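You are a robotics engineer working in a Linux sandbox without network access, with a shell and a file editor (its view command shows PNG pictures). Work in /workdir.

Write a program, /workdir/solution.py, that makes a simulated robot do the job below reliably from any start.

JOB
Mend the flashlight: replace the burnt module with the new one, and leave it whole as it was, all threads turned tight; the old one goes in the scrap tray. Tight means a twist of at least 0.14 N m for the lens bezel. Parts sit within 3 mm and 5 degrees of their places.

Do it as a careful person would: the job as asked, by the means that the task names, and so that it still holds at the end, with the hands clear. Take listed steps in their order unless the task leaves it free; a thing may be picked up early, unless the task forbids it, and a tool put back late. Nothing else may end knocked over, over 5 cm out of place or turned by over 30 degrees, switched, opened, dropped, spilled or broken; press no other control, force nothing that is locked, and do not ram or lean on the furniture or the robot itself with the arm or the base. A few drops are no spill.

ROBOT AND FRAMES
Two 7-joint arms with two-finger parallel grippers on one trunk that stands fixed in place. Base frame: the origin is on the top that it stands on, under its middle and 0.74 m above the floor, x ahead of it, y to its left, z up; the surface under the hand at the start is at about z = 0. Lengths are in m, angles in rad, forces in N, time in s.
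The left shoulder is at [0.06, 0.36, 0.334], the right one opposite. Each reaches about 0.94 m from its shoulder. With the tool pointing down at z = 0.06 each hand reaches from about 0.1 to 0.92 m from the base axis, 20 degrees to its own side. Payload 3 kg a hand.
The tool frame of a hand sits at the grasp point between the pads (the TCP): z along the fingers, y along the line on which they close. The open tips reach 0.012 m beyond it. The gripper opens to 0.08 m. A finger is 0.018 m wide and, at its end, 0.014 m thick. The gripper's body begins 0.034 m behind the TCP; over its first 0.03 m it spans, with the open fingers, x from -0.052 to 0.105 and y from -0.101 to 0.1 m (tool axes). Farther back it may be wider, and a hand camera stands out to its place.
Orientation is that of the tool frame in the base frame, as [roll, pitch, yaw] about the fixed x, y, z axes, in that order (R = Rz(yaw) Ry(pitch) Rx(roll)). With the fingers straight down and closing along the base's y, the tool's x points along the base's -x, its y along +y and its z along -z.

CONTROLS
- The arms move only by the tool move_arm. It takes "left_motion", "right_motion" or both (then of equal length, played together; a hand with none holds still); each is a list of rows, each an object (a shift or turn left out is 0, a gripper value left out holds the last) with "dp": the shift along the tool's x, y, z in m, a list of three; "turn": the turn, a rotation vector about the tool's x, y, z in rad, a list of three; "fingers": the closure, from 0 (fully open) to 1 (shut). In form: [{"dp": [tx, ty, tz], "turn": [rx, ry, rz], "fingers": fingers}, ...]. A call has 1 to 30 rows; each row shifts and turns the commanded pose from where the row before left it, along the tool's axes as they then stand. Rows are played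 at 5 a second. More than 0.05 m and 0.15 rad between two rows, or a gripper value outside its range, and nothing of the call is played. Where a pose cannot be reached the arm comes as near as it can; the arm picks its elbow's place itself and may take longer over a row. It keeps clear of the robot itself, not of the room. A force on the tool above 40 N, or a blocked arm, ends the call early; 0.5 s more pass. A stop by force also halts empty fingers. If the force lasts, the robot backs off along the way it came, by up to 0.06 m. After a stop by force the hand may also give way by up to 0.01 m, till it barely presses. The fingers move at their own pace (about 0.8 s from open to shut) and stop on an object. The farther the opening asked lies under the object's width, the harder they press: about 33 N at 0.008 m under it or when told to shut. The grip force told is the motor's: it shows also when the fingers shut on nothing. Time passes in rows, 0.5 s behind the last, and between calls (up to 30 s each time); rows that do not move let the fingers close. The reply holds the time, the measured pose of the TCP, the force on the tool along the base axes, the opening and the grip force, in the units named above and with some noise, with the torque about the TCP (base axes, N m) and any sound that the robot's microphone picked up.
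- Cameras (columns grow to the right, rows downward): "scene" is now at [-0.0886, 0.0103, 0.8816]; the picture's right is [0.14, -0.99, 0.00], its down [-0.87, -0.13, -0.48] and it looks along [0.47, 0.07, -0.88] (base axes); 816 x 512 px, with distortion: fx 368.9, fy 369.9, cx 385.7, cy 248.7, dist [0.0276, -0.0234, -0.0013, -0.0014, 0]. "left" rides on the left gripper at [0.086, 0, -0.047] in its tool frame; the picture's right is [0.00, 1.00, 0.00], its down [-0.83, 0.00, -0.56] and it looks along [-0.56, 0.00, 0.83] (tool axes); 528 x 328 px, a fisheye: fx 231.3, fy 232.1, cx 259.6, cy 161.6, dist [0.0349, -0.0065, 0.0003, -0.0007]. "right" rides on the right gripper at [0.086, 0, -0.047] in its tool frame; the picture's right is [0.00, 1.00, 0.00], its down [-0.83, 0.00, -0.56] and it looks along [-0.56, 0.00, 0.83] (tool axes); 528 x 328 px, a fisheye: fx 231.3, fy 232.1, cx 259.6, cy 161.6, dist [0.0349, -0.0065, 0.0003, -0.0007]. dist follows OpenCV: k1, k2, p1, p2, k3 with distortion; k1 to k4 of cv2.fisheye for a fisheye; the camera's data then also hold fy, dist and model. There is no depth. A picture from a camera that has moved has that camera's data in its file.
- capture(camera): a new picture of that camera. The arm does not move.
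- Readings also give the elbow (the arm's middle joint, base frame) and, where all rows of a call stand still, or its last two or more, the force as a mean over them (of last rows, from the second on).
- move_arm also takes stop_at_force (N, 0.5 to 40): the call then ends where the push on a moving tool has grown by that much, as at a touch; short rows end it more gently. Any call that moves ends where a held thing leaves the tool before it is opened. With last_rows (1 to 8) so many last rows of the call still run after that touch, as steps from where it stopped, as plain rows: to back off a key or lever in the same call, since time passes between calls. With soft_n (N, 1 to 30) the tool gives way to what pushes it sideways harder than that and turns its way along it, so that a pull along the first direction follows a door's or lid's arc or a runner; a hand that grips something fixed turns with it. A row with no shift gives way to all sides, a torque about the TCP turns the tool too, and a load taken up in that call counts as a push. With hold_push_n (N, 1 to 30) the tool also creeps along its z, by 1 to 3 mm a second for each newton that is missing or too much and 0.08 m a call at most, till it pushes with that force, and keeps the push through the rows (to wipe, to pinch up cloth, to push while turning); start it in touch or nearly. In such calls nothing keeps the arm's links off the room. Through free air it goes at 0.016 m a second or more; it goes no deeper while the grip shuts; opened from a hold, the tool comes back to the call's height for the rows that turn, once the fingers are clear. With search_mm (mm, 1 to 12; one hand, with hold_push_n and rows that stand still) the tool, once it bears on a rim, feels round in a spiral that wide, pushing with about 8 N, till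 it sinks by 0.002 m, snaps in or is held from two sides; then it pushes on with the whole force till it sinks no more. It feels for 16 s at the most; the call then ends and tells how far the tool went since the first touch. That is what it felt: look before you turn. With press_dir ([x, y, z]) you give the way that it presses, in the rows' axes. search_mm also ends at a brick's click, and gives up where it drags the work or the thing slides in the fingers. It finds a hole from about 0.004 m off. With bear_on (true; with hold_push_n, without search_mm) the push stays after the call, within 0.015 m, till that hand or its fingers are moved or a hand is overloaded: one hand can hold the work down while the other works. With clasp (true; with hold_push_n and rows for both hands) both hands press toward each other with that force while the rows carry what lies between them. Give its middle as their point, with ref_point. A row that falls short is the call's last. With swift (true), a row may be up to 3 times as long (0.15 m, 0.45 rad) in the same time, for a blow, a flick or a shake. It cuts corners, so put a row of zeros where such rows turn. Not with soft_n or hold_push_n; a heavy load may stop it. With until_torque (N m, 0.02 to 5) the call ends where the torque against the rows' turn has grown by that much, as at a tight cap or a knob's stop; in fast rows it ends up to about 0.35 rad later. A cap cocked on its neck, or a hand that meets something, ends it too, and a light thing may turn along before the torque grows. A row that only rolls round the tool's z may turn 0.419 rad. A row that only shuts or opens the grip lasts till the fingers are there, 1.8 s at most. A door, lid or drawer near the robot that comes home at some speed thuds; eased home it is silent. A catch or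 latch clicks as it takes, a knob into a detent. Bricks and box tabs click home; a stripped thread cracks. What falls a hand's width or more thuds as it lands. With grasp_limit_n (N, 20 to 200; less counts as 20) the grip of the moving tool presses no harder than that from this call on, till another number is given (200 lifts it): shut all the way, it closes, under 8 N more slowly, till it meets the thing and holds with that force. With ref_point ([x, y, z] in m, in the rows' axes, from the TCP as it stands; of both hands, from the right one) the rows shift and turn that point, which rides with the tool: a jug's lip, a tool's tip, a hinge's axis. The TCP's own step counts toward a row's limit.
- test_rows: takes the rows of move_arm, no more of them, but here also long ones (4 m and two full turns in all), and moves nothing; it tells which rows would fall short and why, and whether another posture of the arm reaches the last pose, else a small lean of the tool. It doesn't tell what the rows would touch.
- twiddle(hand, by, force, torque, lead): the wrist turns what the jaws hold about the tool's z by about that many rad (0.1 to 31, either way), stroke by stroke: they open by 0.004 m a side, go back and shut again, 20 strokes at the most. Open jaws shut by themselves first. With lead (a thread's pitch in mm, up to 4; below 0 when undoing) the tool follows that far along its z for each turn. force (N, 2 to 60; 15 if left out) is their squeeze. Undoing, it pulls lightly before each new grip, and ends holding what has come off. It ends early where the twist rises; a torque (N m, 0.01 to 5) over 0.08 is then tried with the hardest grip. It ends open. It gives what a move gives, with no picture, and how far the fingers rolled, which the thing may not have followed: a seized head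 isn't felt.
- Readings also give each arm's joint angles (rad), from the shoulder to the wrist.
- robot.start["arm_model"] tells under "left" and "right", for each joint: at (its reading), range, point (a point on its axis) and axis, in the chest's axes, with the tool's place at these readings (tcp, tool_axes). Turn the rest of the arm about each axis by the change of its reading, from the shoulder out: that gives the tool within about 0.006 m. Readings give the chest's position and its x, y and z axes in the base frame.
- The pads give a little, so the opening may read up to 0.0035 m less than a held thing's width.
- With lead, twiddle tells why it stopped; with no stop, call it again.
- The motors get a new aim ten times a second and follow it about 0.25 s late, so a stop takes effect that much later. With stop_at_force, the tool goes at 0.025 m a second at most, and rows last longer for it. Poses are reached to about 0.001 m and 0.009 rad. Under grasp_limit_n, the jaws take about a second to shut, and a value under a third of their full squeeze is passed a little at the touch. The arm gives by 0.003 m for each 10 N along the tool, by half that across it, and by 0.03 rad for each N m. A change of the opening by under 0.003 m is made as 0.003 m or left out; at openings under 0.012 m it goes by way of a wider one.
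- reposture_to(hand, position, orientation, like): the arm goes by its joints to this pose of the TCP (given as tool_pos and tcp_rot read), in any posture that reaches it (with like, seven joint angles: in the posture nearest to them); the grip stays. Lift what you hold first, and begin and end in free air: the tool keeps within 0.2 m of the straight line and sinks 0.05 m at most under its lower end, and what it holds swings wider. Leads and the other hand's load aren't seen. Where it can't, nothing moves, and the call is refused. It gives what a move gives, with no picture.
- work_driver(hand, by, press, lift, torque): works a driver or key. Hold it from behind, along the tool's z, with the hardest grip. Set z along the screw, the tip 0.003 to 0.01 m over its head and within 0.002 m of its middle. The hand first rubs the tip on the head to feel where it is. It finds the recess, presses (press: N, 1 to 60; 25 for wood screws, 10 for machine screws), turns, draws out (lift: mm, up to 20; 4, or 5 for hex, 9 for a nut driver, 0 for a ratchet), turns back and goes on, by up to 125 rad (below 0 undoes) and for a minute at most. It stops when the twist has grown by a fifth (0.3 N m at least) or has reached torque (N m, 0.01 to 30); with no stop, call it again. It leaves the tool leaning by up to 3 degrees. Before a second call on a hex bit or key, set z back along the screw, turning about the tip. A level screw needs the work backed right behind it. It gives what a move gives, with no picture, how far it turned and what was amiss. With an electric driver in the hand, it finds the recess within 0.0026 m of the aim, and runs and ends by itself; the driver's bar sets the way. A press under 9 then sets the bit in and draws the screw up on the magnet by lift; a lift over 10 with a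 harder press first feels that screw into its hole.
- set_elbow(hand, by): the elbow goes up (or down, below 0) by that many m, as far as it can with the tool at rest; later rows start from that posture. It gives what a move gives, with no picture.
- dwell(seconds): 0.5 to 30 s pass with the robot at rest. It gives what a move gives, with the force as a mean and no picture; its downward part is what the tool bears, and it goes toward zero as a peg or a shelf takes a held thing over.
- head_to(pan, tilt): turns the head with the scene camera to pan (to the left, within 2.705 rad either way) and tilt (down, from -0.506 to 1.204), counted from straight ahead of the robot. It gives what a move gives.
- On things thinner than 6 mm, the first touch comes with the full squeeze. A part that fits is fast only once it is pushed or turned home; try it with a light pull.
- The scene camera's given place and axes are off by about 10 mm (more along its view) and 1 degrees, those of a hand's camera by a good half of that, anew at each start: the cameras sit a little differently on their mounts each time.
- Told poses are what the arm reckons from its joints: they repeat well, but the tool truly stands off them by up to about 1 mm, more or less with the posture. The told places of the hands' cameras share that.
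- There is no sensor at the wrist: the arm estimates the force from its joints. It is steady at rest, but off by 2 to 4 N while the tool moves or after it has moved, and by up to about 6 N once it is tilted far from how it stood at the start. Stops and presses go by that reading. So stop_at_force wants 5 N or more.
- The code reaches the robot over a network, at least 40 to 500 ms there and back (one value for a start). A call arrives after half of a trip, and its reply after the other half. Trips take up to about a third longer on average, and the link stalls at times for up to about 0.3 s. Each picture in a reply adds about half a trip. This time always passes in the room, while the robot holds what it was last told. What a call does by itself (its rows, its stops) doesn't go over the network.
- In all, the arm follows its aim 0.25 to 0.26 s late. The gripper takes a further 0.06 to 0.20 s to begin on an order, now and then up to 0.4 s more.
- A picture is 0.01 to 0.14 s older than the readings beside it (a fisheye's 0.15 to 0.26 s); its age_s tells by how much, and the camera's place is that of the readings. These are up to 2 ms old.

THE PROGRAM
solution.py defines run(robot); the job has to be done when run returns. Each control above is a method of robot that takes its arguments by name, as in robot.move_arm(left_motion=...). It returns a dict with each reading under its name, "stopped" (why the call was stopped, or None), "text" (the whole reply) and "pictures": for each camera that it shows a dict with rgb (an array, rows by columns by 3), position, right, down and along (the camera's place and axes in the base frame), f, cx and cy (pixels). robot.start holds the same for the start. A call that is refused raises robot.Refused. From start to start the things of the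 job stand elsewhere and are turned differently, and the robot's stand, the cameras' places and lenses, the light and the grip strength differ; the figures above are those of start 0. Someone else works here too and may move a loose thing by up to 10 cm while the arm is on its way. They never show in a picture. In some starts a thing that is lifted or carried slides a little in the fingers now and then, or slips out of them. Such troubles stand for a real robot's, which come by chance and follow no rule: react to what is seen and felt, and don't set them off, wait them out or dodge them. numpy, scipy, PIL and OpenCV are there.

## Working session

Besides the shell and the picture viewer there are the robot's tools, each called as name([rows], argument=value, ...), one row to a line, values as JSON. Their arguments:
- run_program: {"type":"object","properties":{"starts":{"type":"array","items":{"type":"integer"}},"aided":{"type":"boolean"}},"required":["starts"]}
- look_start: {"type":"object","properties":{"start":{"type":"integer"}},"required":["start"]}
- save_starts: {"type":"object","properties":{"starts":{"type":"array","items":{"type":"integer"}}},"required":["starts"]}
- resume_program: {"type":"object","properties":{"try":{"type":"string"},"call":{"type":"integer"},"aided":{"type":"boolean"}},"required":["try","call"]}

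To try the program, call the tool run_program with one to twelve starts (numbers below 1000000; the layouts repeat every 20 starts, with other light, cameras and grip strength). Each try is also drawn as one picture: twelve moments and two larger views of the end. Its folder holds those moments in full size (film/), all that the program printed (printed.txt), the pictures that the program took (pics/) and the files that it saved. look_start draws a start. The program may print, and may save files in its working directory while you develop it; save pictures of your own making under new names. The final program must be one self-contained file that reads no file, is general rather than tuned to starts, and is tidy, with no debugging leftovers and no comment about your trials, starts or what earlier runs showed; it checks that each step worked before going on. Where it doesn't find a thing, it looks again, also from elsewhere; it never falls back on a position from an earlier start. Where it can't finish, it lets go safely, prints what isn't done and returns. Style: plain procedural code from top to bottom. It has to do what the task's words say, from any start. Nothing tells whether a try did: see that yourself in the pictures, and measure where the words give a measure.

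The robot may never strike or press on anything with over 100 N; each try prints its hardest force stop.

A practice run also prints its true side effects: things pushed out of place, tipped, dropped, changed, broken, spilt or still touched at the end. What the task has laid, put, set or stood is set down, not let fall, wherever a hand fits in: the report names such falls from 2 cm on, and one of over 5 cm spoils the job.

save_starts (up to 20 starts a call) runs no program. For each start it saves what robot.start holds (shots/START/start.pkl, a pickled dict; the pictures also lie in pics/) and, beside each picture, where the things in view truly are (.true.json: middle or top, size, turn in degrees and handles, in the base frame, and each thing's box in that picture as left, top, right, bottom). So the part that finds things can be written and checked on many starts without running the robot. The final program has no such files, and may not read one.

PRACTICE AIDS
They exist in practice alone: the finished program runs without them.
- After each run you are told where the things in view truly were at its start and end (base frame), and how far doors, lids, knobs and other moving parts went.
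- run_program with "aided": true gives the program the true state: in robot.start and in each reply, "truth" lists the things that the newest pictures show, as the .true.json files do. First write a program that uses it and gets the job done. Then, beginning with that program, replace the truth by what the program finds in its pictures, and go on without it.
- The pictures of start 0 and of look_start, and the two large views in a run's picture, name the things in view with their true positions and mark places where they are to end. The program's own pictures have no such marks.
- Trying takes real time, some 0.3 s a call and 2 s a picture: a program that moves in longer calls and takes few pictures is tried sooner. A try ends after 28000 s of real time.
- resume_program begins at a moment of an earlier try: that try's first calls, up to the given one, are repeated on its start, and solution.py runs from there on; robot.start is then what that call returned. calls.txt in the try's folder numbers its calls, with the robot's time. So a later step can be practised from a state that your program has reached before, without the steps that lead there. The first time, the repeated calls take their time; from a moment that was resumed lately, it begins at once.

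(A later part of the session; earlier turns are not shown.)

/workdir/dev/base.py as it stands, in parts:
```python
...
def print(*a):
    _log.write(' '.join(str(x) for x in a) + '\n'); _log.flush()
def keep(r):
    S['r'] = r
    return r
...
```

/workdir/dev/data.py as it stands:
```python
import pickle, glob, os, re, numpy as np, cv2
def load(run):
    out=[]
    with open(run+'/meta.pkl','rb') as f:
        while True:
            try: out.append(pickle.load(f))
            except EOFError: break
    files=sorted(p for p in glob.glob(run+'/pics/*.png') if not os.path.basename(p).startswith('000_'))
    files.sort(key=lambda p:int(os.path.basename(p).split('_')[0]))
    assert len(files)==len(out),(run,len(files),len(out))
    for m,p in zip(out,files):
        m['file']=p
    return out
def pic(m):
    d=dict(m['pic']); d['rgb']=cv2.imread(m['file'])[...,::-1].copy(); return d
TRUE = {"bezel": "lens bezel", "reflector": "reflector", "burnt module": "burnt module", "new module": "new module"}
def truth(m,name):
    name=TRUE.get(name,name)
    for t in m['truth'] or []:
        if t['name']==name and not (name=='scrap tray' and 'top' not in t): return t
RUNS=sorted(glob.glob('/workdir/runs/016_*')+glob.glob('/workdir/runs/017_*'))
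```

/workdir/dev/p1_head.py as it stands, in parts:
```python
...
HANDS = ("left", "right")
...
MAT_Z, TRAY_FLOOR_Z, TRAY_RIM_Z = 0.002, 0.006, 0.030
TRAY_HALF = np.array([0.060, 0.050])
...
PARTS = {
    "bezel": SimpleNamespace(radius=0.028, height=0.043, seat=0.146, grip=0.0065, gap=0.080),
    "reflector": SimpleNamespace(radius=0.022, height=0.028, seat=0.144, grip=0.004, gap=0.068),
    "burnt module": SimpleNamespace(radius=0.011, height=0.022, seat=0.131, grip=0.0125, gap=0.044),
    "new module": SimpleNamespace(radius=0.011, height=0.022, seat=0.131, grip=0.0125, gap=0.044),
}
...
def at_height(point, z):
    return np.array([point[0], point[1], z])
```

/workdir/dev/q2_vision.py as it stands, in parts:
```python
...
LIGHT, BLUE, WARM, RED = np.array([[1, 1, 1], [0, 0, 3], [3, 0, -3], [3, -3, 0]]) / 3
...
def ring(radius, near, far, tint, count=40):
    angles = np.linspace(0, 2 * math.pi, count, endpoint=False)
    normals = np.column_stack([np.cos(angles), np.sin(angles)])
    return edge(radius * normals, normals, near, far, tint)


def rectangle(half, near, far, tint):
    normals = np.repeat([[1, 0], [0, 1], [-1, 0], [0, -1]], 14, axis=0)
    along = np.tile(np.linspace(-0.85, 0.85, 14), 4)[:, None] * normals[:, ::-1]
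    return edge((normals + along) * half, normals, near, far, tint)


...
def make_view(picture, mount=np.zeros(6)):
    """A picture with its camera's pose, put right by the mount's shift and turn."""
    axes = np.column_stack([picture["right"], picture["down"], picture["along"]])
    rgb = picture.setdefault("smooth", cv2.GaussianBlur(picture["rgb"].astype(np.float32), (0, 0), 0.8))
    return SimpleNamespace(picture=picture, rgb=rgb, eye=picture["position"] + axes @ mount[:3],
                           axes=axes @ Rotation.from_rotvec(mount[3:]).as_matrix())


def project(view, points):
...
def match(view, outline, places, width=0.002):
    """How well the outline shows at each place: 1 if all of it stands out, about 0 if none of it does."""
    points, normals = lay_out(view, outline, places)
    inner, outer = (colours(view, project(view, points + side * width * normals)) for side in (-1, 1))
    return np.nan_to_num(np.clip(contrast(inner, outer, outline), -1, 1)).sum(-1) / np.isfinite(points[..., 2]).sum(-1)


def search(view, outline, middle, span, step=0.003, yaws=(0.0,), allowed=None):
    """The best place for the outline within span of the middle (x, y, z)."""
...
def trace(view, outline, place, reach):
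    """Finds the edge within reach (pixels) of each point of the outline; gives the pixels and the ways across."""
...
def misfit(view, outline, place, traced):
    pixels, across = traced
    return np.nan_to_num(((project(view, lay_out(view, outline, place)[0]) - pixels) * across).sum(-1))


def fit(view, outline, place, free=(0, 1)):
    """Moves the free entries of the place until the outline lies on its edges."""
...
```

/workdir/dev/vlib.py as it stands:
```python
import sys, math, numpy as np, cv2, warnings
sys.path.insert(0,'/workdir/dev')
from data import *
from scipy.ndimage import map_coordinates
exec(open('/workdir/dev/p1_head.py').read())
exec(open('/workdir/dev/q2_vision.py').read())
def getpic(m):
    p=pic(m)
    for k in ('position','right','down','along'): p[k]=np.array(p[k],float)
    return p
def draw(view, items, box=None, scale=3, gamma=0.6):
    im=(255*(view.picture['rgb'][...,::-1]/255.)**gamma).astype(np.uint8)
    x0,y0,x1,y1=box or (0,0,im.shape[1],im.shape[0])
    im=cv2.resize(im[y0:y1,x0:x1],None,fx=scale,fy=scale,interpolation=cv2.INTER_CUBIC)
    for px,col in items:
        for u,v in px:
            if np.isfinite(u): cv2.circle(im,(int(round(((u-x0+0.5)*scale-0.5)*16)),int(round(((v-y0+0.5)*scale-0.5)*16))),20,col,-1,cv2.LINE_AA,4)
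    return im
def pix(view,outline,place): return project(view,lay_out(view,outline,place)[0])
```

View /workdir/my/s1.png

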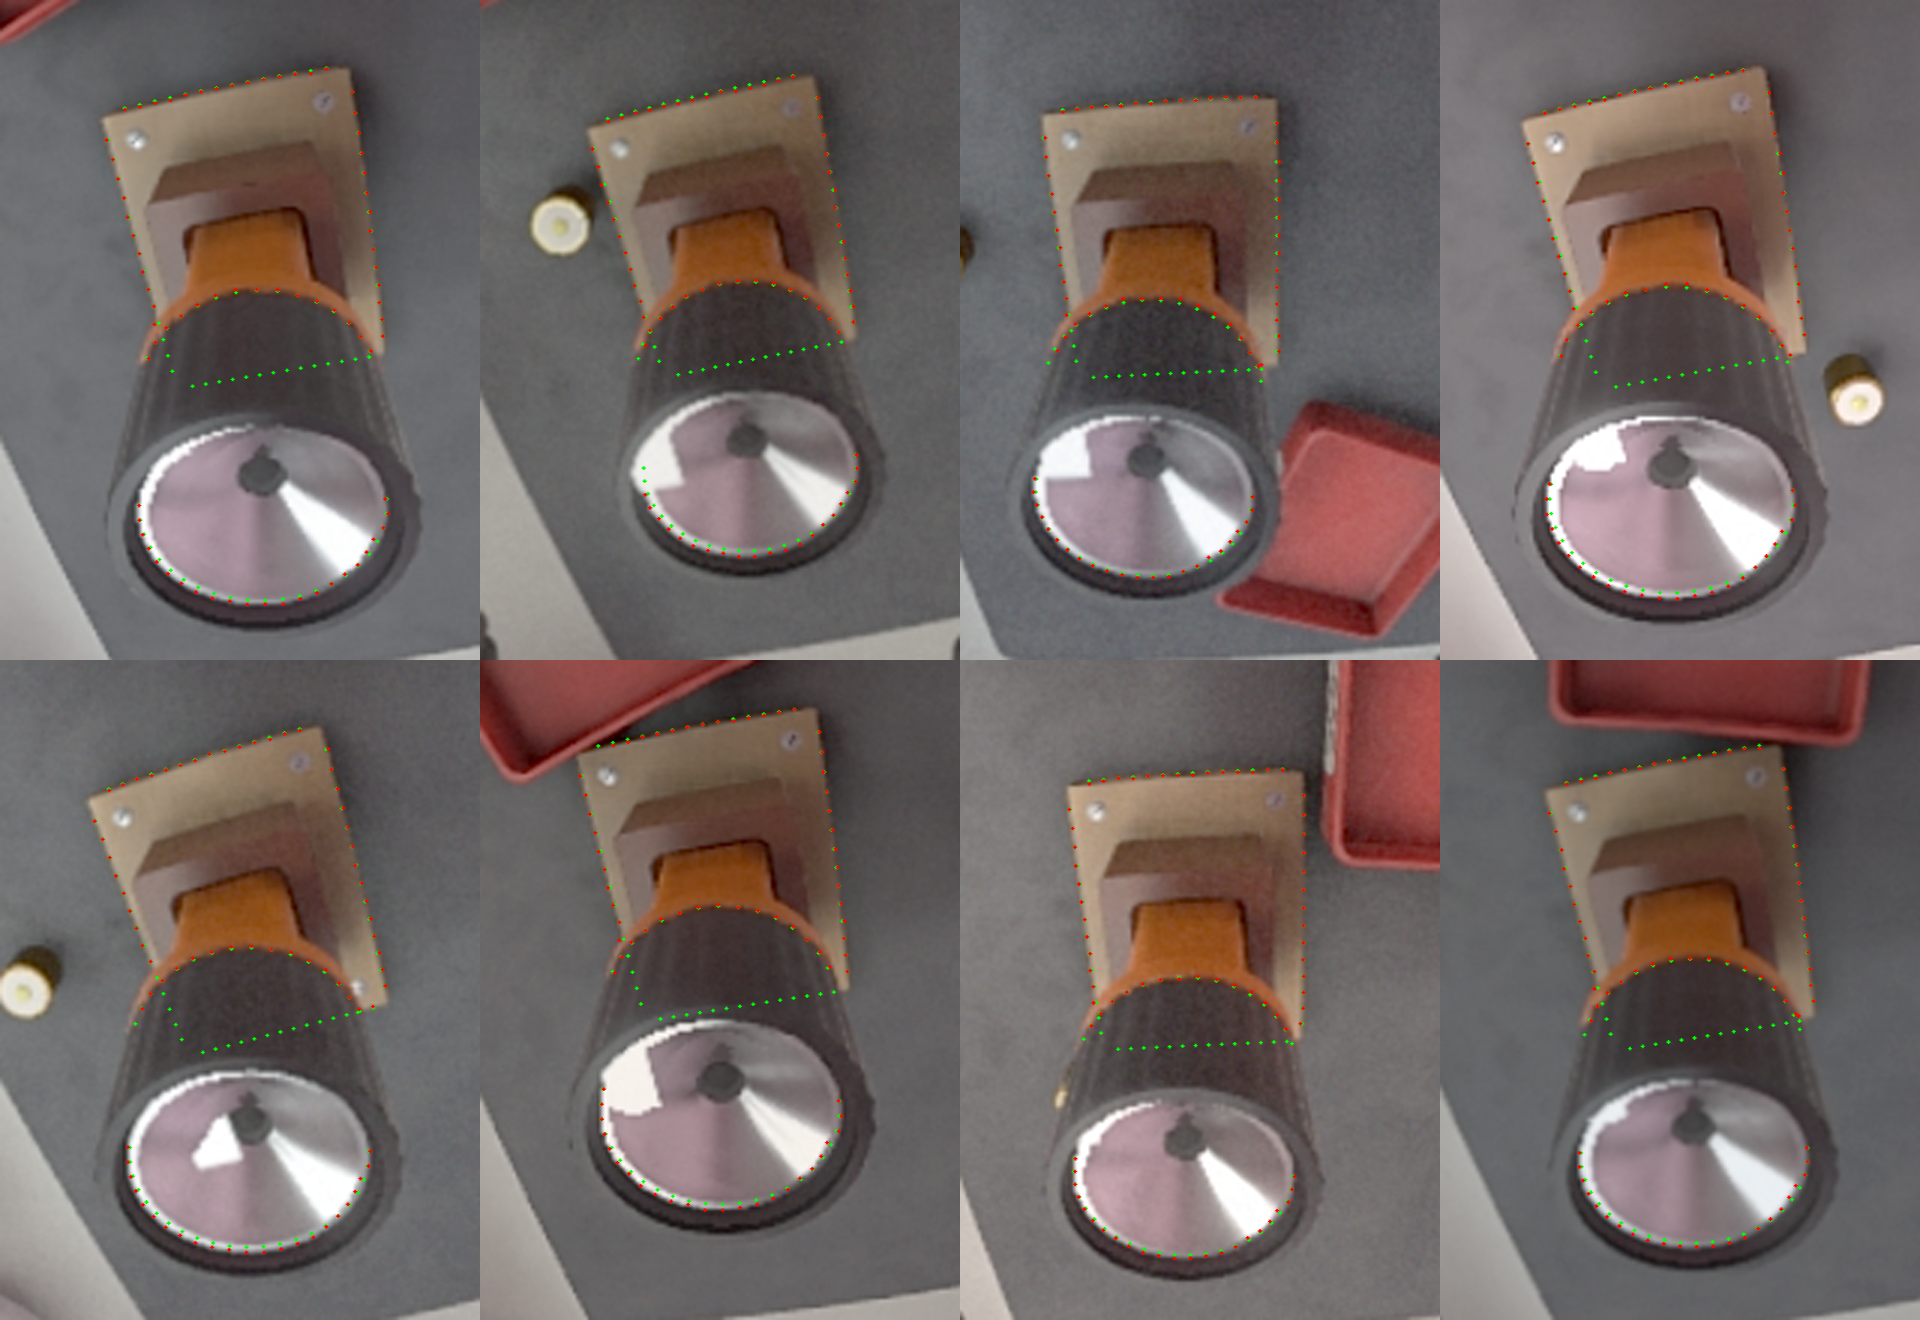

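```bash
cd /workdir/dev; cat > q2b_models.py <<'E'
HOLDER = rectangle([0.042, 0.055], MAT_Z, 0.012, 5 * WARM)
HEAD = np.vstack([ring(0.0222, None, 0.158, 5 * LIGHT), ring(0.027, 0.120, None, -3 * WARM)])
COLLAR = ring(0.028, None, 0.119, 3 * WARM)
TRAY = rectangle(TRAY_HALF, MAT_Z, TRAY_RIM_Z, 2 * RED)
OUTLINES = {
    "bezel": np.vstack([ring(0.027, -0.0215, None, -12 * LIGHT), ring(0.0275, None, 0.0215, -6 * LIGHT), ring(0.0248, None, 0.0215, -12 * LIGHT)]),
    "reflector": np.vstack([ring(0.0222, 0.014, 0.014, 4 * LIGHT), ring(0.004, 0.0, 0.0, -3 * LIGHT, 12)]),
    "burnt module": ring(0.011, None, 0.011, -3 * RED),
    "new module": np.vstack([ring(0.0088, 0.011, 0.011, 4 * BLUE), ring(0.011, -0.011, 0.010, 4 * WARM)]),
}
MOUNT_SPREAD = np.array([0.004, 0.004, 0.010, 0.01, 0.01, 0.01])


def solve_mount(pictures, lamp, yaw):
    """The camera's shift and turn on its mount and the lamp's place that best explain all these pictures of it."""
    def place(unknown):
        return [*(lamp + 0.01 * unknown[6:8]), 0.0, yaw + 0.1 * unknown[8]]

    def misfits(unknown):
        views = [make_view(picture, MOUNT_SPREAD * unknown[:6]) for picture in pictures]
        return np.concatenate([0.3 * unknown] + [misfit(view, outline, place(unknown), edges)
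                                                for view, pair in zip(views, traced) for outline, edges in zip((HEAD, HOLDER), pair)])

    unknown, traced = np.zeros(9), []
    for view in map(make_view, pictures):
        head = fit(view, HEAD, search(view, HEAD, at_height(lamp, 0.0), 0.024, 0.002), (0, 1, 2))
        holder = fit(view, HOLDER, search(view, HOLDER, at_height(lamp, 0.0), 0.024, yaws=[yaw]), (0, 1, 2, 3))
        traced.append([trace(view, HEAD, head, 3), trace(view, HOLDER, holder, 3)])
    for scale in (3.0, 1.0, 0.5):
        unknown = least_squares(misfits, unknown, loss="cauchy", f_scale=scale).x
        views = [make_view(picture, MOUNT_SPREAD * unknown[:6]) for picture in pictures]
        traced = [[trace(view, outline, place(unknown), 3) for outline in (HEAD, HOLDER)] for view in views]
    quality = np.median([match(view, HEAD, place(unknown), 0.001) for view in views])
    return MOUNT_SPREAD * unknown[:6], np.array(place(unknown)), quality
E
echo "exec(open('/workdir/dev/q2b_models.py').read())" >> vlib.py
cat > cal2.py <<'E'
from vlib import *
out={}
rng=np.random.default_rng(0)
for r in RUNS:
    ms=load(r); lamp=np.array(truth(ms[0],'bezel')['centre'][:2])
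    for hand in HANDS:
        pics=[getpic(m) for m in ms if m['tag']=='calib' and m['camera']==hand]
        mount,pl,q=solve_mount(pics,lamp+rng.normal(0,0.004,2),rng.normal(0,0.03))
        out[r,hand]=(mount,pl)
        print(r[-7:],hand[0],(mount[:3]*1e3).round(1),np.degrees(mount[3:]).round(2),((pl[:2]-lamp)*1e3).round(1),round(math.degrees(pl[3]),2),round(q,2))
pickle.dump(out,open('mounts.pkl','wb'))
E
time python3 cal2.py
cat > ev1.py <<'E'
from vlib import *
mounts=pickle.load(open('mounts.pkl','rb'))
rows={}
for r in RUNS:
    for m in load(r):
        tag=m['tag']; kind,_,name=tag.partition(' ')
        if name not in PARTS or kind not in ('hover','gripped','held','placed','lost'): continue
        t=truth(m,name)
        if not t: continue
        v=make_view(getpic(m),mounts[r,m['camera']][0]); c=np.array(t['centre'])
        o=OUTLINES[name]
        pl=fit(v,o,search(v,o,c,0.012,0.002))
        R=Rotation.from_euler('xyz',m['read'][m['camera']+'_tcp_rot']).as_matrix()
        e=R.T@(pl[:3]-c)*1e3; inh=R.T@(pl[:3]-m['read'][m['camera']+'_tool_pos'])*1e3
        rows.setdefault((name,kind,'lamp' if c[2]>0.12 else 'low'),[]).append([e[0],e[1],match(v,o,pl),inh[1]])
for k,a in sorted(rows.items()):
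    a=np.array(a); print('%-38s'%str(k),len(a),'mean',a[:,:2].mean(0).round(1),'sd',a[:,:2].std(0).round(1),'max',abs(a[:,:2]).max(0).round(1),'score min/med',a[:,2].min().round(2),np.median(a[:,2]).round(2), 'y in hand', a[:,3].mean().round(2),a[:,3].std().round(2))
E
time python3 ev1.py
```

```text
_start1 l [-0.2  0.1  7.8] [ 0.03 -0.48  0.34] [ 0.6 -0.2] -0.04 0.91
_start1 r [-3.7  4.   3.7] [-0.21  0.86  0.5 ] [0.  0.1] 0.05 0.93
start11 l [ -1.9   1.8 -16.7] [-0.63  0.4   0.12] [ 0.7 -0.2] -0.1 0.9
start11 r [-3.1 -1.   1.8] [ 0.43 -0.41 -0.15] [0.3 0.8] -0.03 0.92
start22 l [ 2.1  0.6 -7.8] [-0.78 -0.2   0.86] [-1.1  0.8] -0.49 0.92
start22 r [-3.3  4.  -0.2] [ 0.31  0.82 -0.11] [-0.2  0.1] 0.09 0.95
start23 l [2.9 2.6 6.8] [ 0.05 -0.21  0.99] [-0.2  0.2] -0.25 0.92
start23 r [-5.6 -4.3 -7.1] [ 0.08 -0.34 -0.11] [-0.1 -0.8] 0.06 0.93
start24 l [-2.2  0.2  2. ] [ 0.48 -0.56 -0.02] [ 0.3 -0.6] 0.29 0.89
start24 r [-0.5  3.6  1.2] [-0.3   0.09  0.63] [-0.  -0.4] -0.19 0.94
start25 l [ 2.   0.4 -2.2] [-0.52  0.12  0.05] [ 0.2 -0.4] -0.18 0.91
start25 r [2.4 3.1 5.5] [ 0.62 -0.09  0.49] [-0.1  0.5] 0.25 0.92
start26 l [-1.3 -1.1 -6.2] [ 0.02 -0.7   0.18] [-0.2 -0.6] 0.02 0.94
start26 r [-4.6 -0.2 -1.4] [0.03 0.39 0.36] [0.2 0.4] 0.2 0.92
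start27 l [-2.3 -1.2 -5.3] [ 0.34 -0.19 -0.25] [ 0.9 -0. ] 0.06 0.92
start27 r [-3.6 -3.5  3.6] [-0.08  0.43  0.55] [-0.2  1. ] -0.3 0.94
start28 l [-0.9  3.5  2.1] [ 0.04  0.37 -0.02] [ 0.  -0.4] 0.19 0.94
start28 r [ 4.5 -4.   1.9] [ 0.03  0.49 -0.2 ] [ 0.4 -0.5] -0.15 0.94
start29 l [-9.3 -4.   1.3] [ 0.51  0.62 -0.03] [-0.4 -0.5] 0.04 0.95
start29 r [ 2.8  0.4 -1.5] [ 0.45 -0.19  0.67] [ 0.5 -0.1] -0.38 0.94
start30 l [-0.1 -3.7 13.6] [ 0.18 -0.05  0.76] [ 0.  -0.8] -0.35 0.94
start30 r [ 3.2  1.2 -9.7] [ 0.77  0.2  -0.73] [ 0.2 -0.4] 0.42 0.91
start32 l [ -3.2  -2.8 -12.6] [-0.62  0.11 -0.32] [-0.2  0. ] -0.05 0.92
start32 r [-2.5 -3.5 -3.2] [ 0.58 -0.02 -0.21] [-0.2  0.5] 0.01 0.95
start33 l [-3.7  2.8 16.9] [0.18 0.24 0.14] [ 0.7 -0.2] -0.24 0.9
start33 r [-0.3  2.3 -3.8] [-0.15  0.14  0.01] [-0.2  0.5] 0.08 0.95
start35 l [-2.1 -3.  -0.5] [-0.28 -0.36 -0.26] [ 0.4 -0.4] -0.07 0.95
start35 r [ -4.1   2.5 -17.7] [ 0.71  0.02 -0.3 ] [0.1 0.1] 0.19 0.93
('bezel', 'gripped', 'lamp')           14 mean [-2.8  0.2] sd [3.3 0.7] max [8.6 1.4] score min/med 0.41 0.72 y in hand 0.14 0.67
('bezel', 'gripped', 'low')            15 mean [-0.1 -0. ] sd [1.3 0.6] max [2.6 1.5] score min/med 0.36 0.86 y in hand -0.04 0.56
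('bezel', 'held', 'lamp')              14 mean [-1.  -0.1] sd [0.8 0.5] max [2.4 1.4] score min/med 0.57 0.89 y in hand -0.14 0.36
('bezel', 'held', 'low')               14 mean [-0.7  0.2] sd [0.6 0.6] max [1.6 1. ] score min/med 0.42 0.9 y in hand 0.01 0.4
('bezel', 'hover', 'lamp')             14 mean [0.4 0.4] sd [1.6 0.6] max [2.5 1.3] score min/med 0.74 0.9 y in hand 0.53 0.78
('bezel', 'hover', 'low')              15 mean [-0.5  0. ] sd [0.5 0.5] max [1.3 0.9] score min/med 0.61 0.83 y in hand -0.17 0.88
('bezel', 'lost', 'low')               2 mean [0.4 0.2] sd [0.6 0.1] max [0.9 0.3] score min/med 0.77 0.78 y in hand -0.08 0.07
('bezel', 'placed', 'low')             14 mean [-0.5  0.1] sd [0.5 0.5] max [1.3 1. ] score min/med 0.6 0.79 y in hand 0.13 0.83
('burnt module', 'gripped', 'lamp')    14 mean [-1.6 -2.6] sd [6.4 3.3] max [12.7  7.9] score min/med 0.05 0.09 y in hand -2.75 3.36
('burnt module', 'held', 'low')        14 mean [3.3 0.4] sd [4.2 1.1] max [8.8 2.5] score min/med 0.03 0.13 y in hand 0.31 1.04
('burnt module', 'hover', 'lamp')      14 mean [-0.1 -0. ] sd [0.6 0.4] max [1.5 0.8] score min/med 0.9 0.98 y in hand -0.08 0.83
('burnt module', 'placed', 'low')      14 mean [ 0.2 -0.1] sd [0.6 0.6] max [1.1 1.2] score min/med 0.9 1.0 y in hand -0.0 0.83
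('new module', 'gripped', 'low')       15 mean [-3.1  0.1] sd [1.4 0.4] max [5.8 0.7] score min/med 0.57 0.71 y in hand 0.14 0.39
('new module', 'held', 'lamp')         14 mean [-2.  0.] sd [3.1 0.7] max [8.3 1.2] score min/med 0.13 0.44 y in hand 0.04 0.62
('new module', 'hover', 'low')         17 mean [-2.3 -0.7] sd [2.7 3. ] max [12.5 12.6] score min/med 0.21 0.83 y in hand 3.39 11.41
('new module', 'lost', 'low')          2 mean [-1.8 -0.2] sd [0.5 0.1] max [2.3 0.2] score min/med 0.8 0.84 y in hand 0.1 0.04
('new module', 'placed', 'lamp')       14 mean [-5.1 -0.3] sd [3.9 2. ] max [13.6  7.1] score min/med 0.17 0.28 y in hand 0.08 1.89
('reflector', 'gripped', 'lamp')       14 mean [-3.8  0.9] sd [5.2 2.7] max [11.7  9. ] score min/med 0.04 0.19 y in hand 0.75 2.76
('reflector', 'gripped', 'low')        15 mean [-2.9 -0.1] sd [1.1 0.9] max [5.7 2.8] score min/med 0.21 0.63 y in hand -0.09 0.9
('reflector', 'held', 'lamp')          14 mean [-3.2  0.8] sd [5.2 2.1] max [11.9  5.5] score min/med 0.1 0.2 y in hand 0.68 2.11
('reflector', 'held', 'low')           14 mean [-3.9  0.2] sd [2.7 0.8] max [11.9  1.8] score min/med 0.17 0.33 y in hand 0.25 0.52
('reflector', 'hover', 'lamp')         14 mean [-1.   0.3] sd [0.6 0.6] max [2.1 1.3] score min/med 0.52 0.95 y in hand 0.35 0.73
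('reflector', 'hover', 'low')          16 mean [-1.3  0.1] sd [0.7 0.5] max [2.7 1.1] score min/med 0.94 1.0 y in hand -3.36 13.97
('reflector', 'lost', 'low')           2 mean [-0.7  0.2] sd [0.4 0.1] max [1.2 0.3] score min/med 1.0 1.0 y in hand 1.5 0.01
('reflector', 'placed', 'lamp')        14 mean [-1.1  0.1] sd [0.7 0.5] max [2.6 0.9] score min/med 0.67 0.76 y in hand 0.03 0.84
('reflector', 'placed', 'low')         14 mean [-1.2  0.1] sd [0.6 0.4] max [2.6 0.8] score min/med 0.97 1.0 y in hand -0.01 0.67
real	0m23.685s
user	0m22.930s
sys	0m0.948s

real	0m6.077s
user	0m6.065s
sys	0m0.160s
```

```bash
cd /workdir/dev; cat > ev2.py <<'E'
from vlib import *
mounts=pickle.load(open('mounts.pkl','rb'))
D={}
for r in RUNS:
    for m in load(r):
        tag=m['tag']; kind,_,name=tag.partition(' ')
        if name not in PARTS or kind not in ('hover','gripped','held','placed','lost'): continue
        t=truth(m,name)
        if not t or t['tilt']>2: continue
        if kind=='hover' and np.linalg.norm(np.array(t['centre'][:2])-m['read'][m['camera']+'_tool_pos'][:2])>0.035: continue
        mo,pl=mounts[r,m['camera']]
        c=np.array(t['centre'])
        if kind in('hover','placed') : c[2]={'bezel':0.0235,'reflector':0.016,'new module':0.013,'burnt module':0.017}[name] if c[2]<0.1 else PARTS[name].seat
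        D.setdefault((name,kind,c[2]>0.12),[]).append((make_view(getpic(m),mo),np.append(c,0)))
def est(label,keys,mk,x0):
    S=sum([D.get(k,[]) for k in keys],[]); x=np.array(x0,float)
    for reach in (4,3,2,2):
        tr=[trace(v,mk(*x/1e3),p,reach) for v,p in S]
        x=least_squares(lambda x:np.concatenate([misfit(v,mk(*x/1e3),p,t) for (v,p),t in zip(S,tr)]),x,loss='cauchy',f_scale=1.0).x
    print(label,x.round(2),'seen',np.mean([np.isfinite(t[0][:,0]).mean() for t in tr]).round(2))
K=lambda n,ks,l=(False,):[(n,k,a) for k in ks for a in l]
hp=('hover','placed')
est('refl rim hover',K('reflector',hp),lambda r,z:ring(r,z,z,4*LIGHT),[22,13])
est('refl rim hover lamp',K('reflector',hp,(True,)),lambda r,z:ring(r,z,z,4*LIGHT),[22,13])
est('refl rim gripped',K('reflector',('gripped','held'),(False,True)),lambda r,z:ring(r,z,z,4*LIGHT),[22,13])
est('refl hole',K('reflector',hp),lambda r,z:ring(r,z,z,-3*LIGHT),[4,-1])
est('refl foot',K('reflector',hp),lambda r,z:ring(r,z,None,-12*LIGHT),[22,-14])
est('mod disc',K('new module',hp),lambda r,z:ring(r,z,z,4*BLUE),[8.8,9])
est('mod disc lamp',K('new module',hp,(True,)),lambda r,z:ring(r,z,z,4*BLUE),[8.8,9])
est('mod disc gripped',K('new module',('gripped',)),lambda r,z:ring(r,z,z,4*BLUE),[8.8,9])
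est('mod foot',K('new module',hp+('gripped',)),lambda r,z:ring(r,z,None,4*WARM),[10,-11])
est('mod top',K('new module',hp),lambda r,z:ring(r,None,z,4*WARM),[11,8])
est('burnt top',K('burnt module',hp,(False,True)),lambda r,z:ring(r,None,z,-3*RED),[11,9])
est('burnt foot',K('burnt module',hp+('held',),(False,)),lambda r,z:ring(r,z,None,-3*RED),[10,-11])
est('bezel foot',K('bezel',hp+('gripped','held')),lambda r,z:ring(r,z,None,-12*LIGHT),[27,-21.5])
est('bezel lip',K('bezel',hp+('gripped','held')),lambda r,z:ring(r,None,z,-12*LIGHT),[24.8,21.5])
est('bezel lip hover',K('bezel',hp),lambda r,z:ring(r,None,z,-12*LIGHT),[24.8,21.5])
est('bezel lip near',K('bezel',hp),lambda r,z:ring(r,z,None,-12*LIGHT),[24.8,21.5])
rows=[]
for k in [('bezel','held',True),('reflector','gripped',False),('reflector','held',True),('new module','gripped',False),('new module','held',True),('burnt module','gripped',True)]:
    rows.append(np.hstack([draw(v,[(pix(v,OUTLINES[k[0]],p),(0,255,0))],(180,160,340,320),1.6) for v,p in D[k][2:9]]))
cv2.imwrite('/workdir/my/s1.png',np.vstack(rows))
E
python3 ev2.py
```

```text
refl rim hover [21.96 15.71] seen 0.92
refl rim hover lamp [21.85 15.33] seen 0.86
refl rim gripped [21.96 15.62] seen 0.51
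refl hole [4.55 2.54] seen 0.98
refl foot [ 21.8  -12.67] seen 0.26
mod disc [ 9.14 12.55] seen 0.94
mod disc lamp [ 9.4  12.55] seen 0.93
mod disc gripped [ 8.14 10.17] seen 0.25
mod foot [10.6  -9.05] seen 0.41
mod top [11.02 11.77] seen 0.38
burnt top [10.63 11.4 ] seen 0.53
burnt foot [10.68 -8.62] seen 0.39
bezel foot [ 27.15 -20.67] seen 0.31
bezel lip [24.09 22.8 ] seen 0.43
bezel lip hover [24.31 22.43] seen 0.51
bezel lip near [23.73 22.31] seen 0.25
```

View /workdir/my/s1.png

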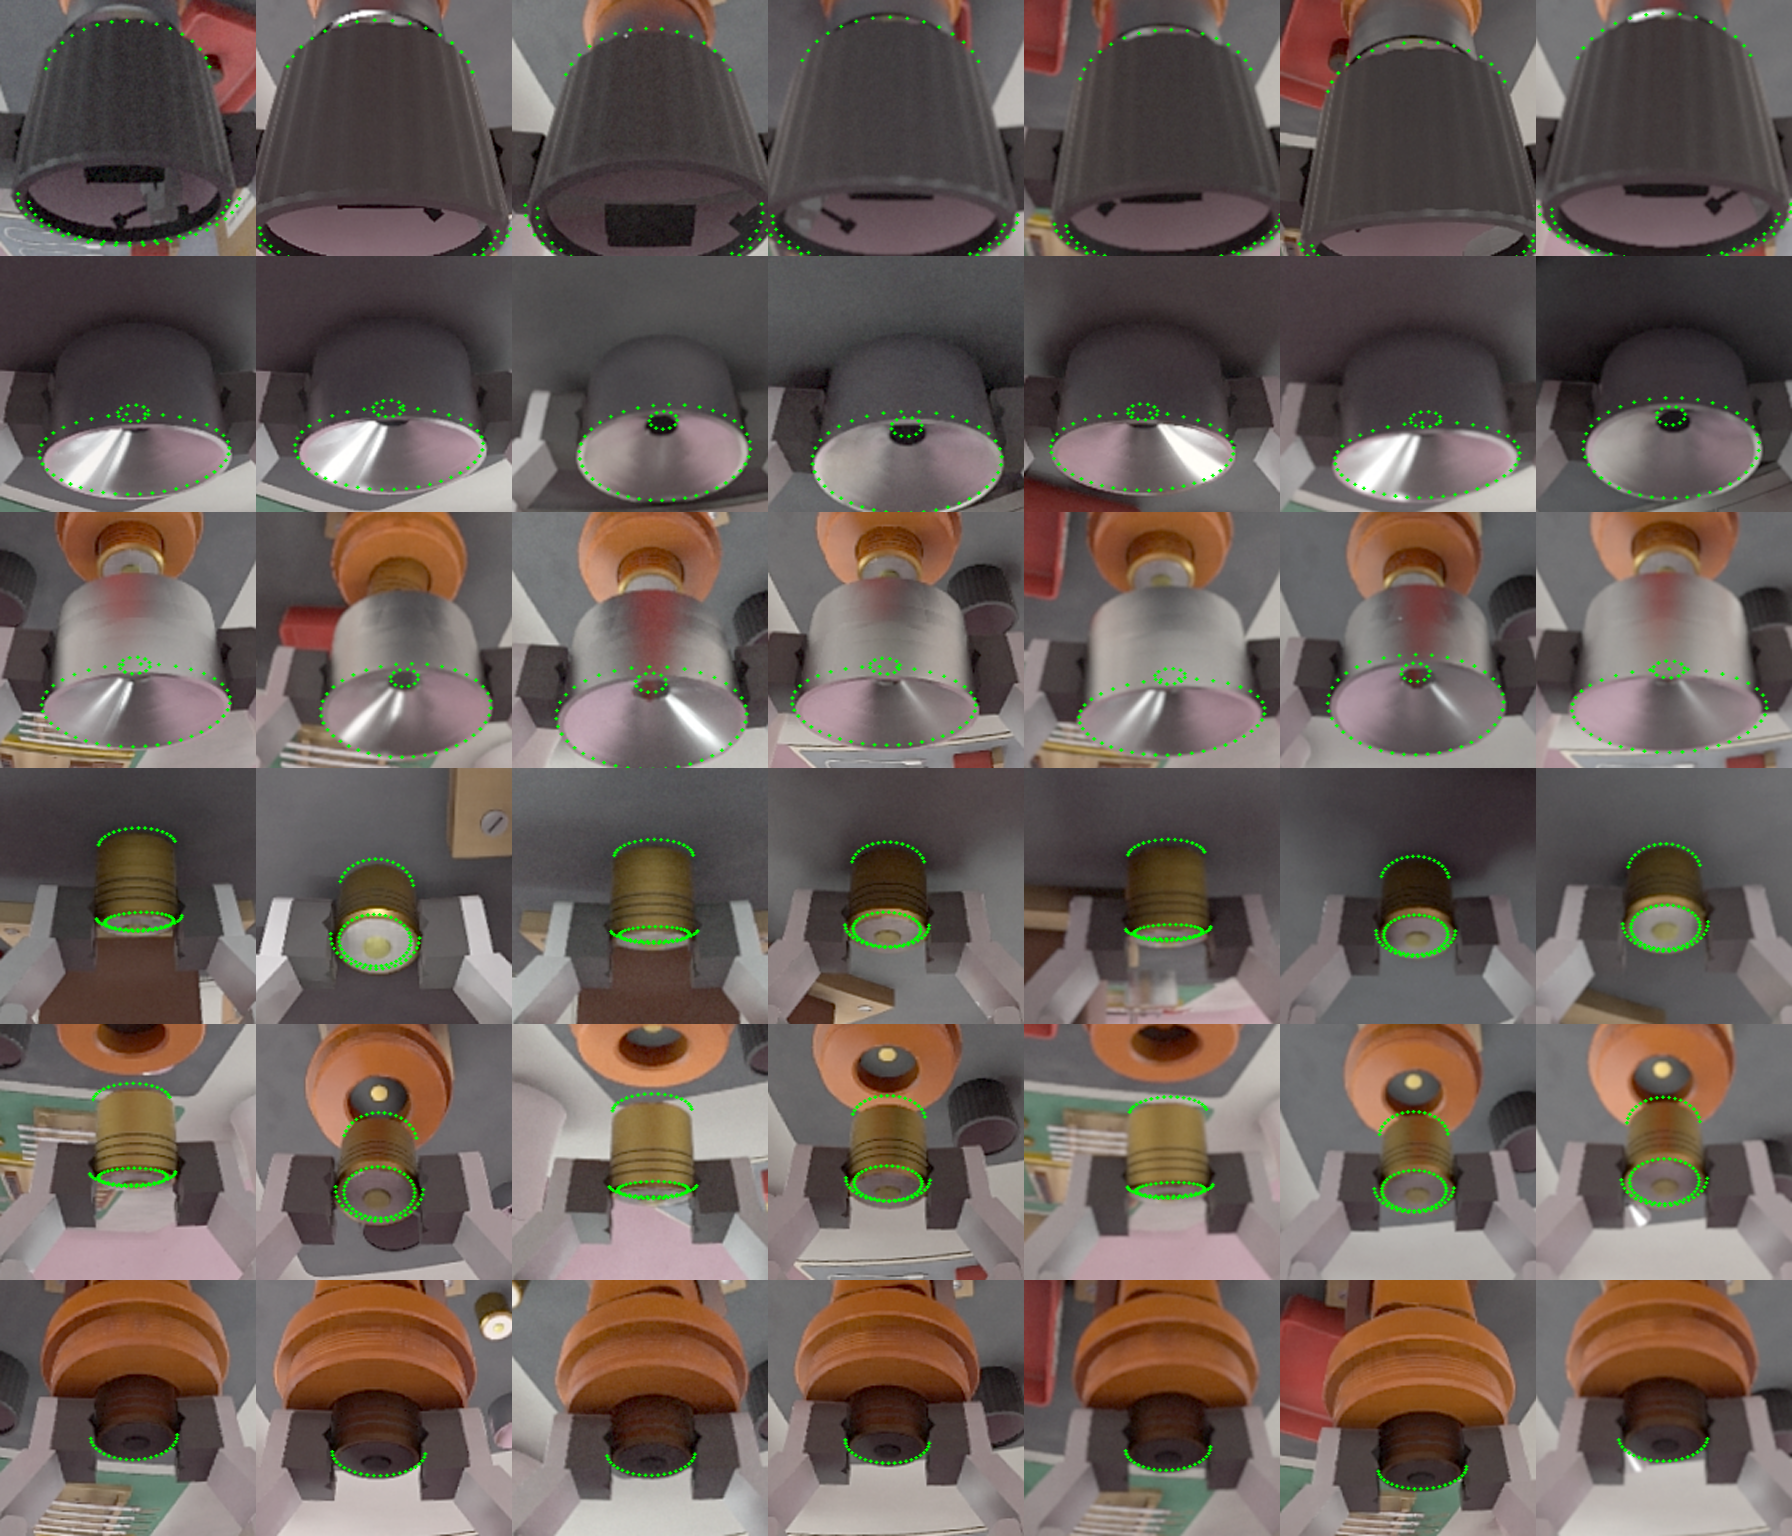

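```bash
cd /workdir/dev; cat > cal3.py <<'E'
# global: calibration model sizes, with mounts tied down by the bare reflector's rim as well
from vlib import *
mounts=pickle.load(open('mounts.pkl','rb'))
def models(d):
    d=d/1e3
    return (np.vstack([ring(d[0],None,d[1],LIGHT*5), ring(d[2],d[3],None,-WARM*3)]), rectangle([d[4],d[5]],d[6],d[7],WARM*5))
d0=np.array([22.2,158,27,120,42,55,2,12.])
RIM=ring(0.022,0.014,0.014,4*LIGHT)
sets=[]
for r in RUNS:
    ms=load(r)
    for hand in HANDS:
        mo,pl=mounts[r,hand]
        pics=[getpic(m) for m in ms if m['tag']=='calib' and m['camera']==hand]
        ex=[]
        for m in ms:
            if m['camera']==hand and m['tag'] in('hover reflector','placed reflector') and truth(m,'reflector'):
                c=np.array(truth(m,'reflector')['centre'])
                if np.linalg.norm(c[:2]-m['read'][hand+'_tool_pos'][:2])>0.035: continue
                p=getpic(m); v=make_view(p,mo); a=fit(v,RIM,search(v,RIM,c+[0,0,0.0015],0.004,0.001))
                ex.append((p,np.append(c,0),trace(v,RIM,a,2)))
        if not ex: continue
        tr=[[trace(make_view(p,mo),o,pl,3) for o in models(d0)] for p in pics]
        sets.append((pics,tr,ex,mo,pl))
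n=len(sets)
def res1(s,d,u):
    pics,tr,ex,mo,pl=s; M=models(d); out=[]
    m=mo+u[:6]*MOUNT_SPREAD*0.1; dl=np.array([u[6]*1e-3,u[7]*1e-3,0,0])
    for p,t in zip(pics,tr):
        v=make_view(p,m)
        out+=[misfit(v,o,pl+dl+[0,0,0,u[8]*0.01],e) for o,e in zip(M,t)]
    for p,c,e in ex: out.append(misfit(make_view(p,m),RIM,c,e))
    return np.concatenate(out)
d=d0.copy(); U=np.zeros((n,9))
for it in range(6):
    H=np.zeros((8,8)); g=np.zeros(8); keep=[]; tot=[]
    for s,u in zip(sets,U):
        e=res1(s,d,u); w=1/(1+(e/0.7)**2); tot.append(e[e!=0])
        A=np.column_stack([(res1(s,d+0.05*k,u)-e)/0.05 for k in np.eye(8)]); B=np.column_stack([(res1(s,d,u+0.05*k)-e)/0.05 for k in np.eye(9)])
        BB=np.linalg.inv(B.T@(w[:,None]*B)+1e-3*np.eye(9)); AB=A.T@(w[:,None]*B)
        H+=A.T@(w[:,None]*A)-AB@BB@AB.T; g+=A.T@(w*e)-AB@BB@(B.T@(w*e)); keep.append((BB,AB,B.T@(w*e)))
    dd=-np.linalg.solve(H,g); d+=dd
    for k,(BB,AB,be) in enumerate(keep): U[k]-=BB@(be+AB.T@dd)
    print(d.round(2),np.abs(np.concatenate(tot)).mean().round(3))
E
python3 cal3.py
```

```text
[ 22.25 157.21  26.7  118.14  42.25  55.2    5.35  11.27] 0.754
[ 22.26 156.89  26.6  117.51  42.3   55.23   5.92  10.93] 0.493
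[ 22.25 156.73  26.56 117.23  42.32  55.24   5.99  10.75] 0.464
[ 22.25 156.65  26.54 117.1   42.32  55.25   5.98  10.66] 0.455
[ 22.25 156.6   26.54 117.03  42.33  55.25   5.96  10.61] 0.453
[ 22.25 156.57  26.54 116.99  42.33  55.25   5.94  10.58] 0.452
```

```bash
cd /workdir/dev; python3 - <<'E'
s=open('q2b_models.py').read()
s=s.replace("HOLDER = rectangle([0.042, 0.055], MAT_Z, 0.012, 5 * WARM)","HOLDER = rectangle([0.0423, 0.0552], 0.006, 0.0106, 5 * WARM)")
s=s.replace("ring(0.0222, None, 0.158, 5 * LIGHT), ring(0.027, 0.120, None, -3 * WARM)","ring(0.0222, None, 0.1565, 5 * LIGHT), ring(0.0265, 0.117, None, -3 * WARM)")
open('q2b_models.py','w').write(s)
E
python3 cal2.py | awk '{print $NF}' | tr '\n' ' '; sed -i 's/\[22,13\])/[22,14])/g; s/\[8.8,9\])/[9,11])/g; s/\[11,8\])/[11,10])/' ev2.py; python3 ev2.py
```

```text
0.92 0.94 0.92 0.94 0.94 0.96 0.94 0.95 0.91 0.95 0.92 0.94 0.95 0.94 0.92 0.96 0.91 0.94 0.96 0.97 0.96 0.92 0.94 0.96 0.92 0.96 0.97 0.95 refl rim hover [22.02 14.18] seen 0.92
refl rim hover lamp [21.91 13.83] seen 0.86
refl rim gripped [22.07 14.18] seen 0.51
refl hole [4.56 1.02] seen 0.97
refl foot [ 21.84 -14.16] seen 0.26
mod disc [ 9.12 11.35] seen 0.93
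mod disc lamp [ 9.38 11.3 ] seen 0.92
mod disc gripped [ 9.49 11.03] seen 0.76
mod foot [ 10.75 -10.22] seen 0.41
mod top [10.98 10.24] seen 0.39
burnt top [10.63  9.97] seen 0.53
burnt foot [ 10.67 -10.19] seen 0.4
bezel foot [ 27.17 -22.28] seen 0.31
bezel lip [24.1  21.38] seen 0.43
bezel lip hover [24.34 20.96] seen 0.51
bezel lip near [23.81 20.73] seen 0.25
```

```bash
cd /workdir/dev; python3 - <<'E'
s=open('q2b_models.py').read()
a=s.index('OUTLINES = {'); b=s.index('MOUNT_SPREAD')
s=s[:a]+'''OUTLINES = {
    "bezel": np.vstack([ring(0.0272, -0.0222, None, -12 * LIGHT), ring(0.0275, None, 0.0212, -6 * LIGHT), ring(0.0242, None, 0.0212, -12 * LIGHT)]),
    "reflector": np.vstack([ring(0.022, 0.014, 0.014, 4 * LIGHT), ring(0.0045, 0.001, 0.001, -3 * LIGHT, 12)]),
    "burnt module": ring(0.0107, -0.0102, 0.010, -3 * RED),
    "new module": np.vstack([ring(0.0092, 0.0113, 0.0113, 4 * BLUE), ring(0.0108, -0.0103, 0.0103, 4 * WARM)]),
}
'''+s[b:]
open('q2b_models.py','w').write(s)
E
python3 ev1.py | grep -v lost
cat > ev3.py <<'E'
from vlib import *
mounts=pickle.load(open('mounts.pkl','rb'))
S=[]
for r in RUNS:
    for m in load(r):
        if m['tag'] in ('hover burnt module','placed new module','held new module'):
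            mo,pl=mounts[r,m['camera']]; S.append((make_view(getpic(m),mo),pl,r,m))
def est(label,mk,x0):
    x=np.array(x0,float)
    for reach in (4,3,2,2):
        tr=[trace(v,mk(*x/1e3),p,reach) for v,p,_,_ in S]
        x=least_squares(lambda x:np.concatenate([misfit(v,mk(*x/1e3),p,t) for (v,p,_,_),t in zip(S,tr)]),x,loss='cauchy',f_scale=1.0).x
    print(label,x.round(2),'seen',np.mean([np.isfinite(t[0][:,0]).mean() for t in tr]).round(2)); return x/1e3
x=est('collar far',lambda r,z:ring(r,None,z,3*WARM),[28,119])
y=est('neck far',lambda r,z:ring(r,None,z,3*WARM),[24,130])
z=est('socket',lambda r,z:ring(r,z,z,-4*RED),[12,130])
ims=[]
for v,p,r,m in S[:24]:
    u=project(v,np.array([*p[:2],0.125])).astype(int); u[1]=max(u[1],60)
    ims.append(draw(v,[(pix(v,ring(x[0],x[1],x[1],WARM),p),(0,255,0)),(pix(v,ring(y[0],y[1],y[1],WARM),p),(255,255,0)),(pix(v,ring(z[0],z[1],z[1],WARM),p),(255,0,255))],(u[0]-60,u[1]-60,u[0]+60,u[1]+60),2.6))
cv2.imwrite('/workdir/my/s1.png',np.vstack([np.hstack(ims[k:k+6]) for k in range(0,24,6)]))
E
python3 ev3.py
```

```text
('bezel', 'gripped', 'lamp')           14 mean [1.7 0.2] sd [2.1 0.4] max [3.5 1.2] score min/med 0.41 0.73 y in hand 0.16 0.46
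('bezel', 'gripped', 'low')            15 mean [1.3 0.5] sd [2.1 0.7] max [6.1 1.5] score min/med 0.31 0.77 y in hand 0.44 0.66
('bezel', 'held', 'lamp')              14 mean [-0.1 -0.1] sd [0.8 0.5] max [1.7 1.5] score min/med 0.5 0.79 y in hand -0.18 0.37
('bezel', 'held', 'low')               14 mean [0.  0.2] sd [1.  0.7] max [3.  1.4] score min/med 0.36 0.8 y in hand 0.06 0.49
('bezel', 'hover', 'lamp')             14 mean [0.9 0.2] sd [1.1 0.5] max [2.4 0.9] score min/med 0.77 0.85 y in hand 0.32 0.75
('bezel', 'hover', 'low')              15 mean [-0.1  0. ] sd [0.6 0.4] max [1.6 0.9] score min/med 0.54 0.76 y in hand -0.15 0.83
('bezel', 'placed', 'low')             14 mean [-0.2  0.1] sd [0.6 0.5] max [2.  0.9] score min/med 0.57 0.74 y in hand 0.11 0.76
('burnt module', 'gripped', 'lamp')    14 mean [-9.5  0.4] sd [1.  1.1] max [11.4  2.2] score min/med 0.36 0.42 y in hand 0.28 1.0
('burnt module', 'held', 'low')        14 mean [-0.   0.1] sd [0.5 0.6] max [0.9 0.9] score min/med 0.39 0.46 y in hand -0.05 0.38
('burnt module', 'hover', 'lamp')      14 mean [-0.1 -0. ] sd [0.6 0.4] max [1.4 0.8] score min/med 0.64 0.7 y in hand -0.06 0.83
('burnt module', 'placed', 'low')      14 mean [ 0.2 -0.1] sd [0.5 0.6] max [1.1 1.2] score min/med 0.79 0.97 y in hand -0.01 0.84
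('new module', 'gripped', 'low')       15 mean [ 0. -0.] sd [0.7 0.4] max [1.8 0.9] score min/med 0.41 0.72 y in hand 0.02 0.34
('new module', 'held', 'lamp')         14 mean [ 0.2 -0.1] sd [0.7 0.7] max [1.6 2. ] score min/med 0.08 0.43 y in hand -0.14 0.64
('new module', 'hover', 'low')         17 mean [-0.6 -0.8] sd [2.5 3.4] max [10.3 14.1] score min/med 0.22 0.82 y in hand 3.29 11.08
('new module', 'placed', 'lamp')       14 mean [-3.4 -0.4] sd [4.2 1.9] max [12.4  6.7] score min/med 0.15 0.24 y in hand 0.01 1.77
('reflector', 'gripped', 'lamp')       14 mean [-3.   0.8] sd [4.2 1.3] max [10.9  3.7] score min/med 0.03 0.2 y in hand 0.72 1.28
('reflector', 'gripped', 'low')        15 mean [-0.1  0. ] sd [0.5 0.5] max [1.  0.9] score min/med 0.28 0.69 y in hand 0.03 0.45
('reflector', 'held', 'lamp')          14 mean [-1.   0.6] sd [3.3 1.7] max [7.2 3.5] score min/med 0.07 0.18 y in hand 0.44 1.71
('reflector', 'held', 'low')           14 mean [-0.2  0.1] sd [1.  0.5] max [2.3 1.2] score min/med 0.22 0.44 y in hand 0.1 0.32
('reflector', 'hover', 'lamp')         14 mean [0.2 0.1] sd [0.5 0.6] max [1.3 1.3] score min/med 0.53 0.95 y in hand 0.2 0.65
('reflector', 'hover', 'low')          16 mean [-0.1  0.1] sd [0.7 0.5] max [1.5 1.1] score min/med 0.95 1.0 y in hand -3.36 13.75
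('reflector', 'placed', 'lamp')        14 mean [0.2 0.1] sd [0.6 0.5] max [1.4 0.9] score min/med 0.69 0.77 y in hand -0.03 0.95
('reflector', 'placed', 'low')         14 mean [-0.  0.] sd [0.6 0.4] max [1.5 0.8] score min/med 0.97 1.0 y in hand -0.05 0.66
collar far [ 26.44 124.82] seen 0.43
neck far [ 23.95 129.02] seen 0.48
socket [ 12.06 129.91] seen 0.57
```

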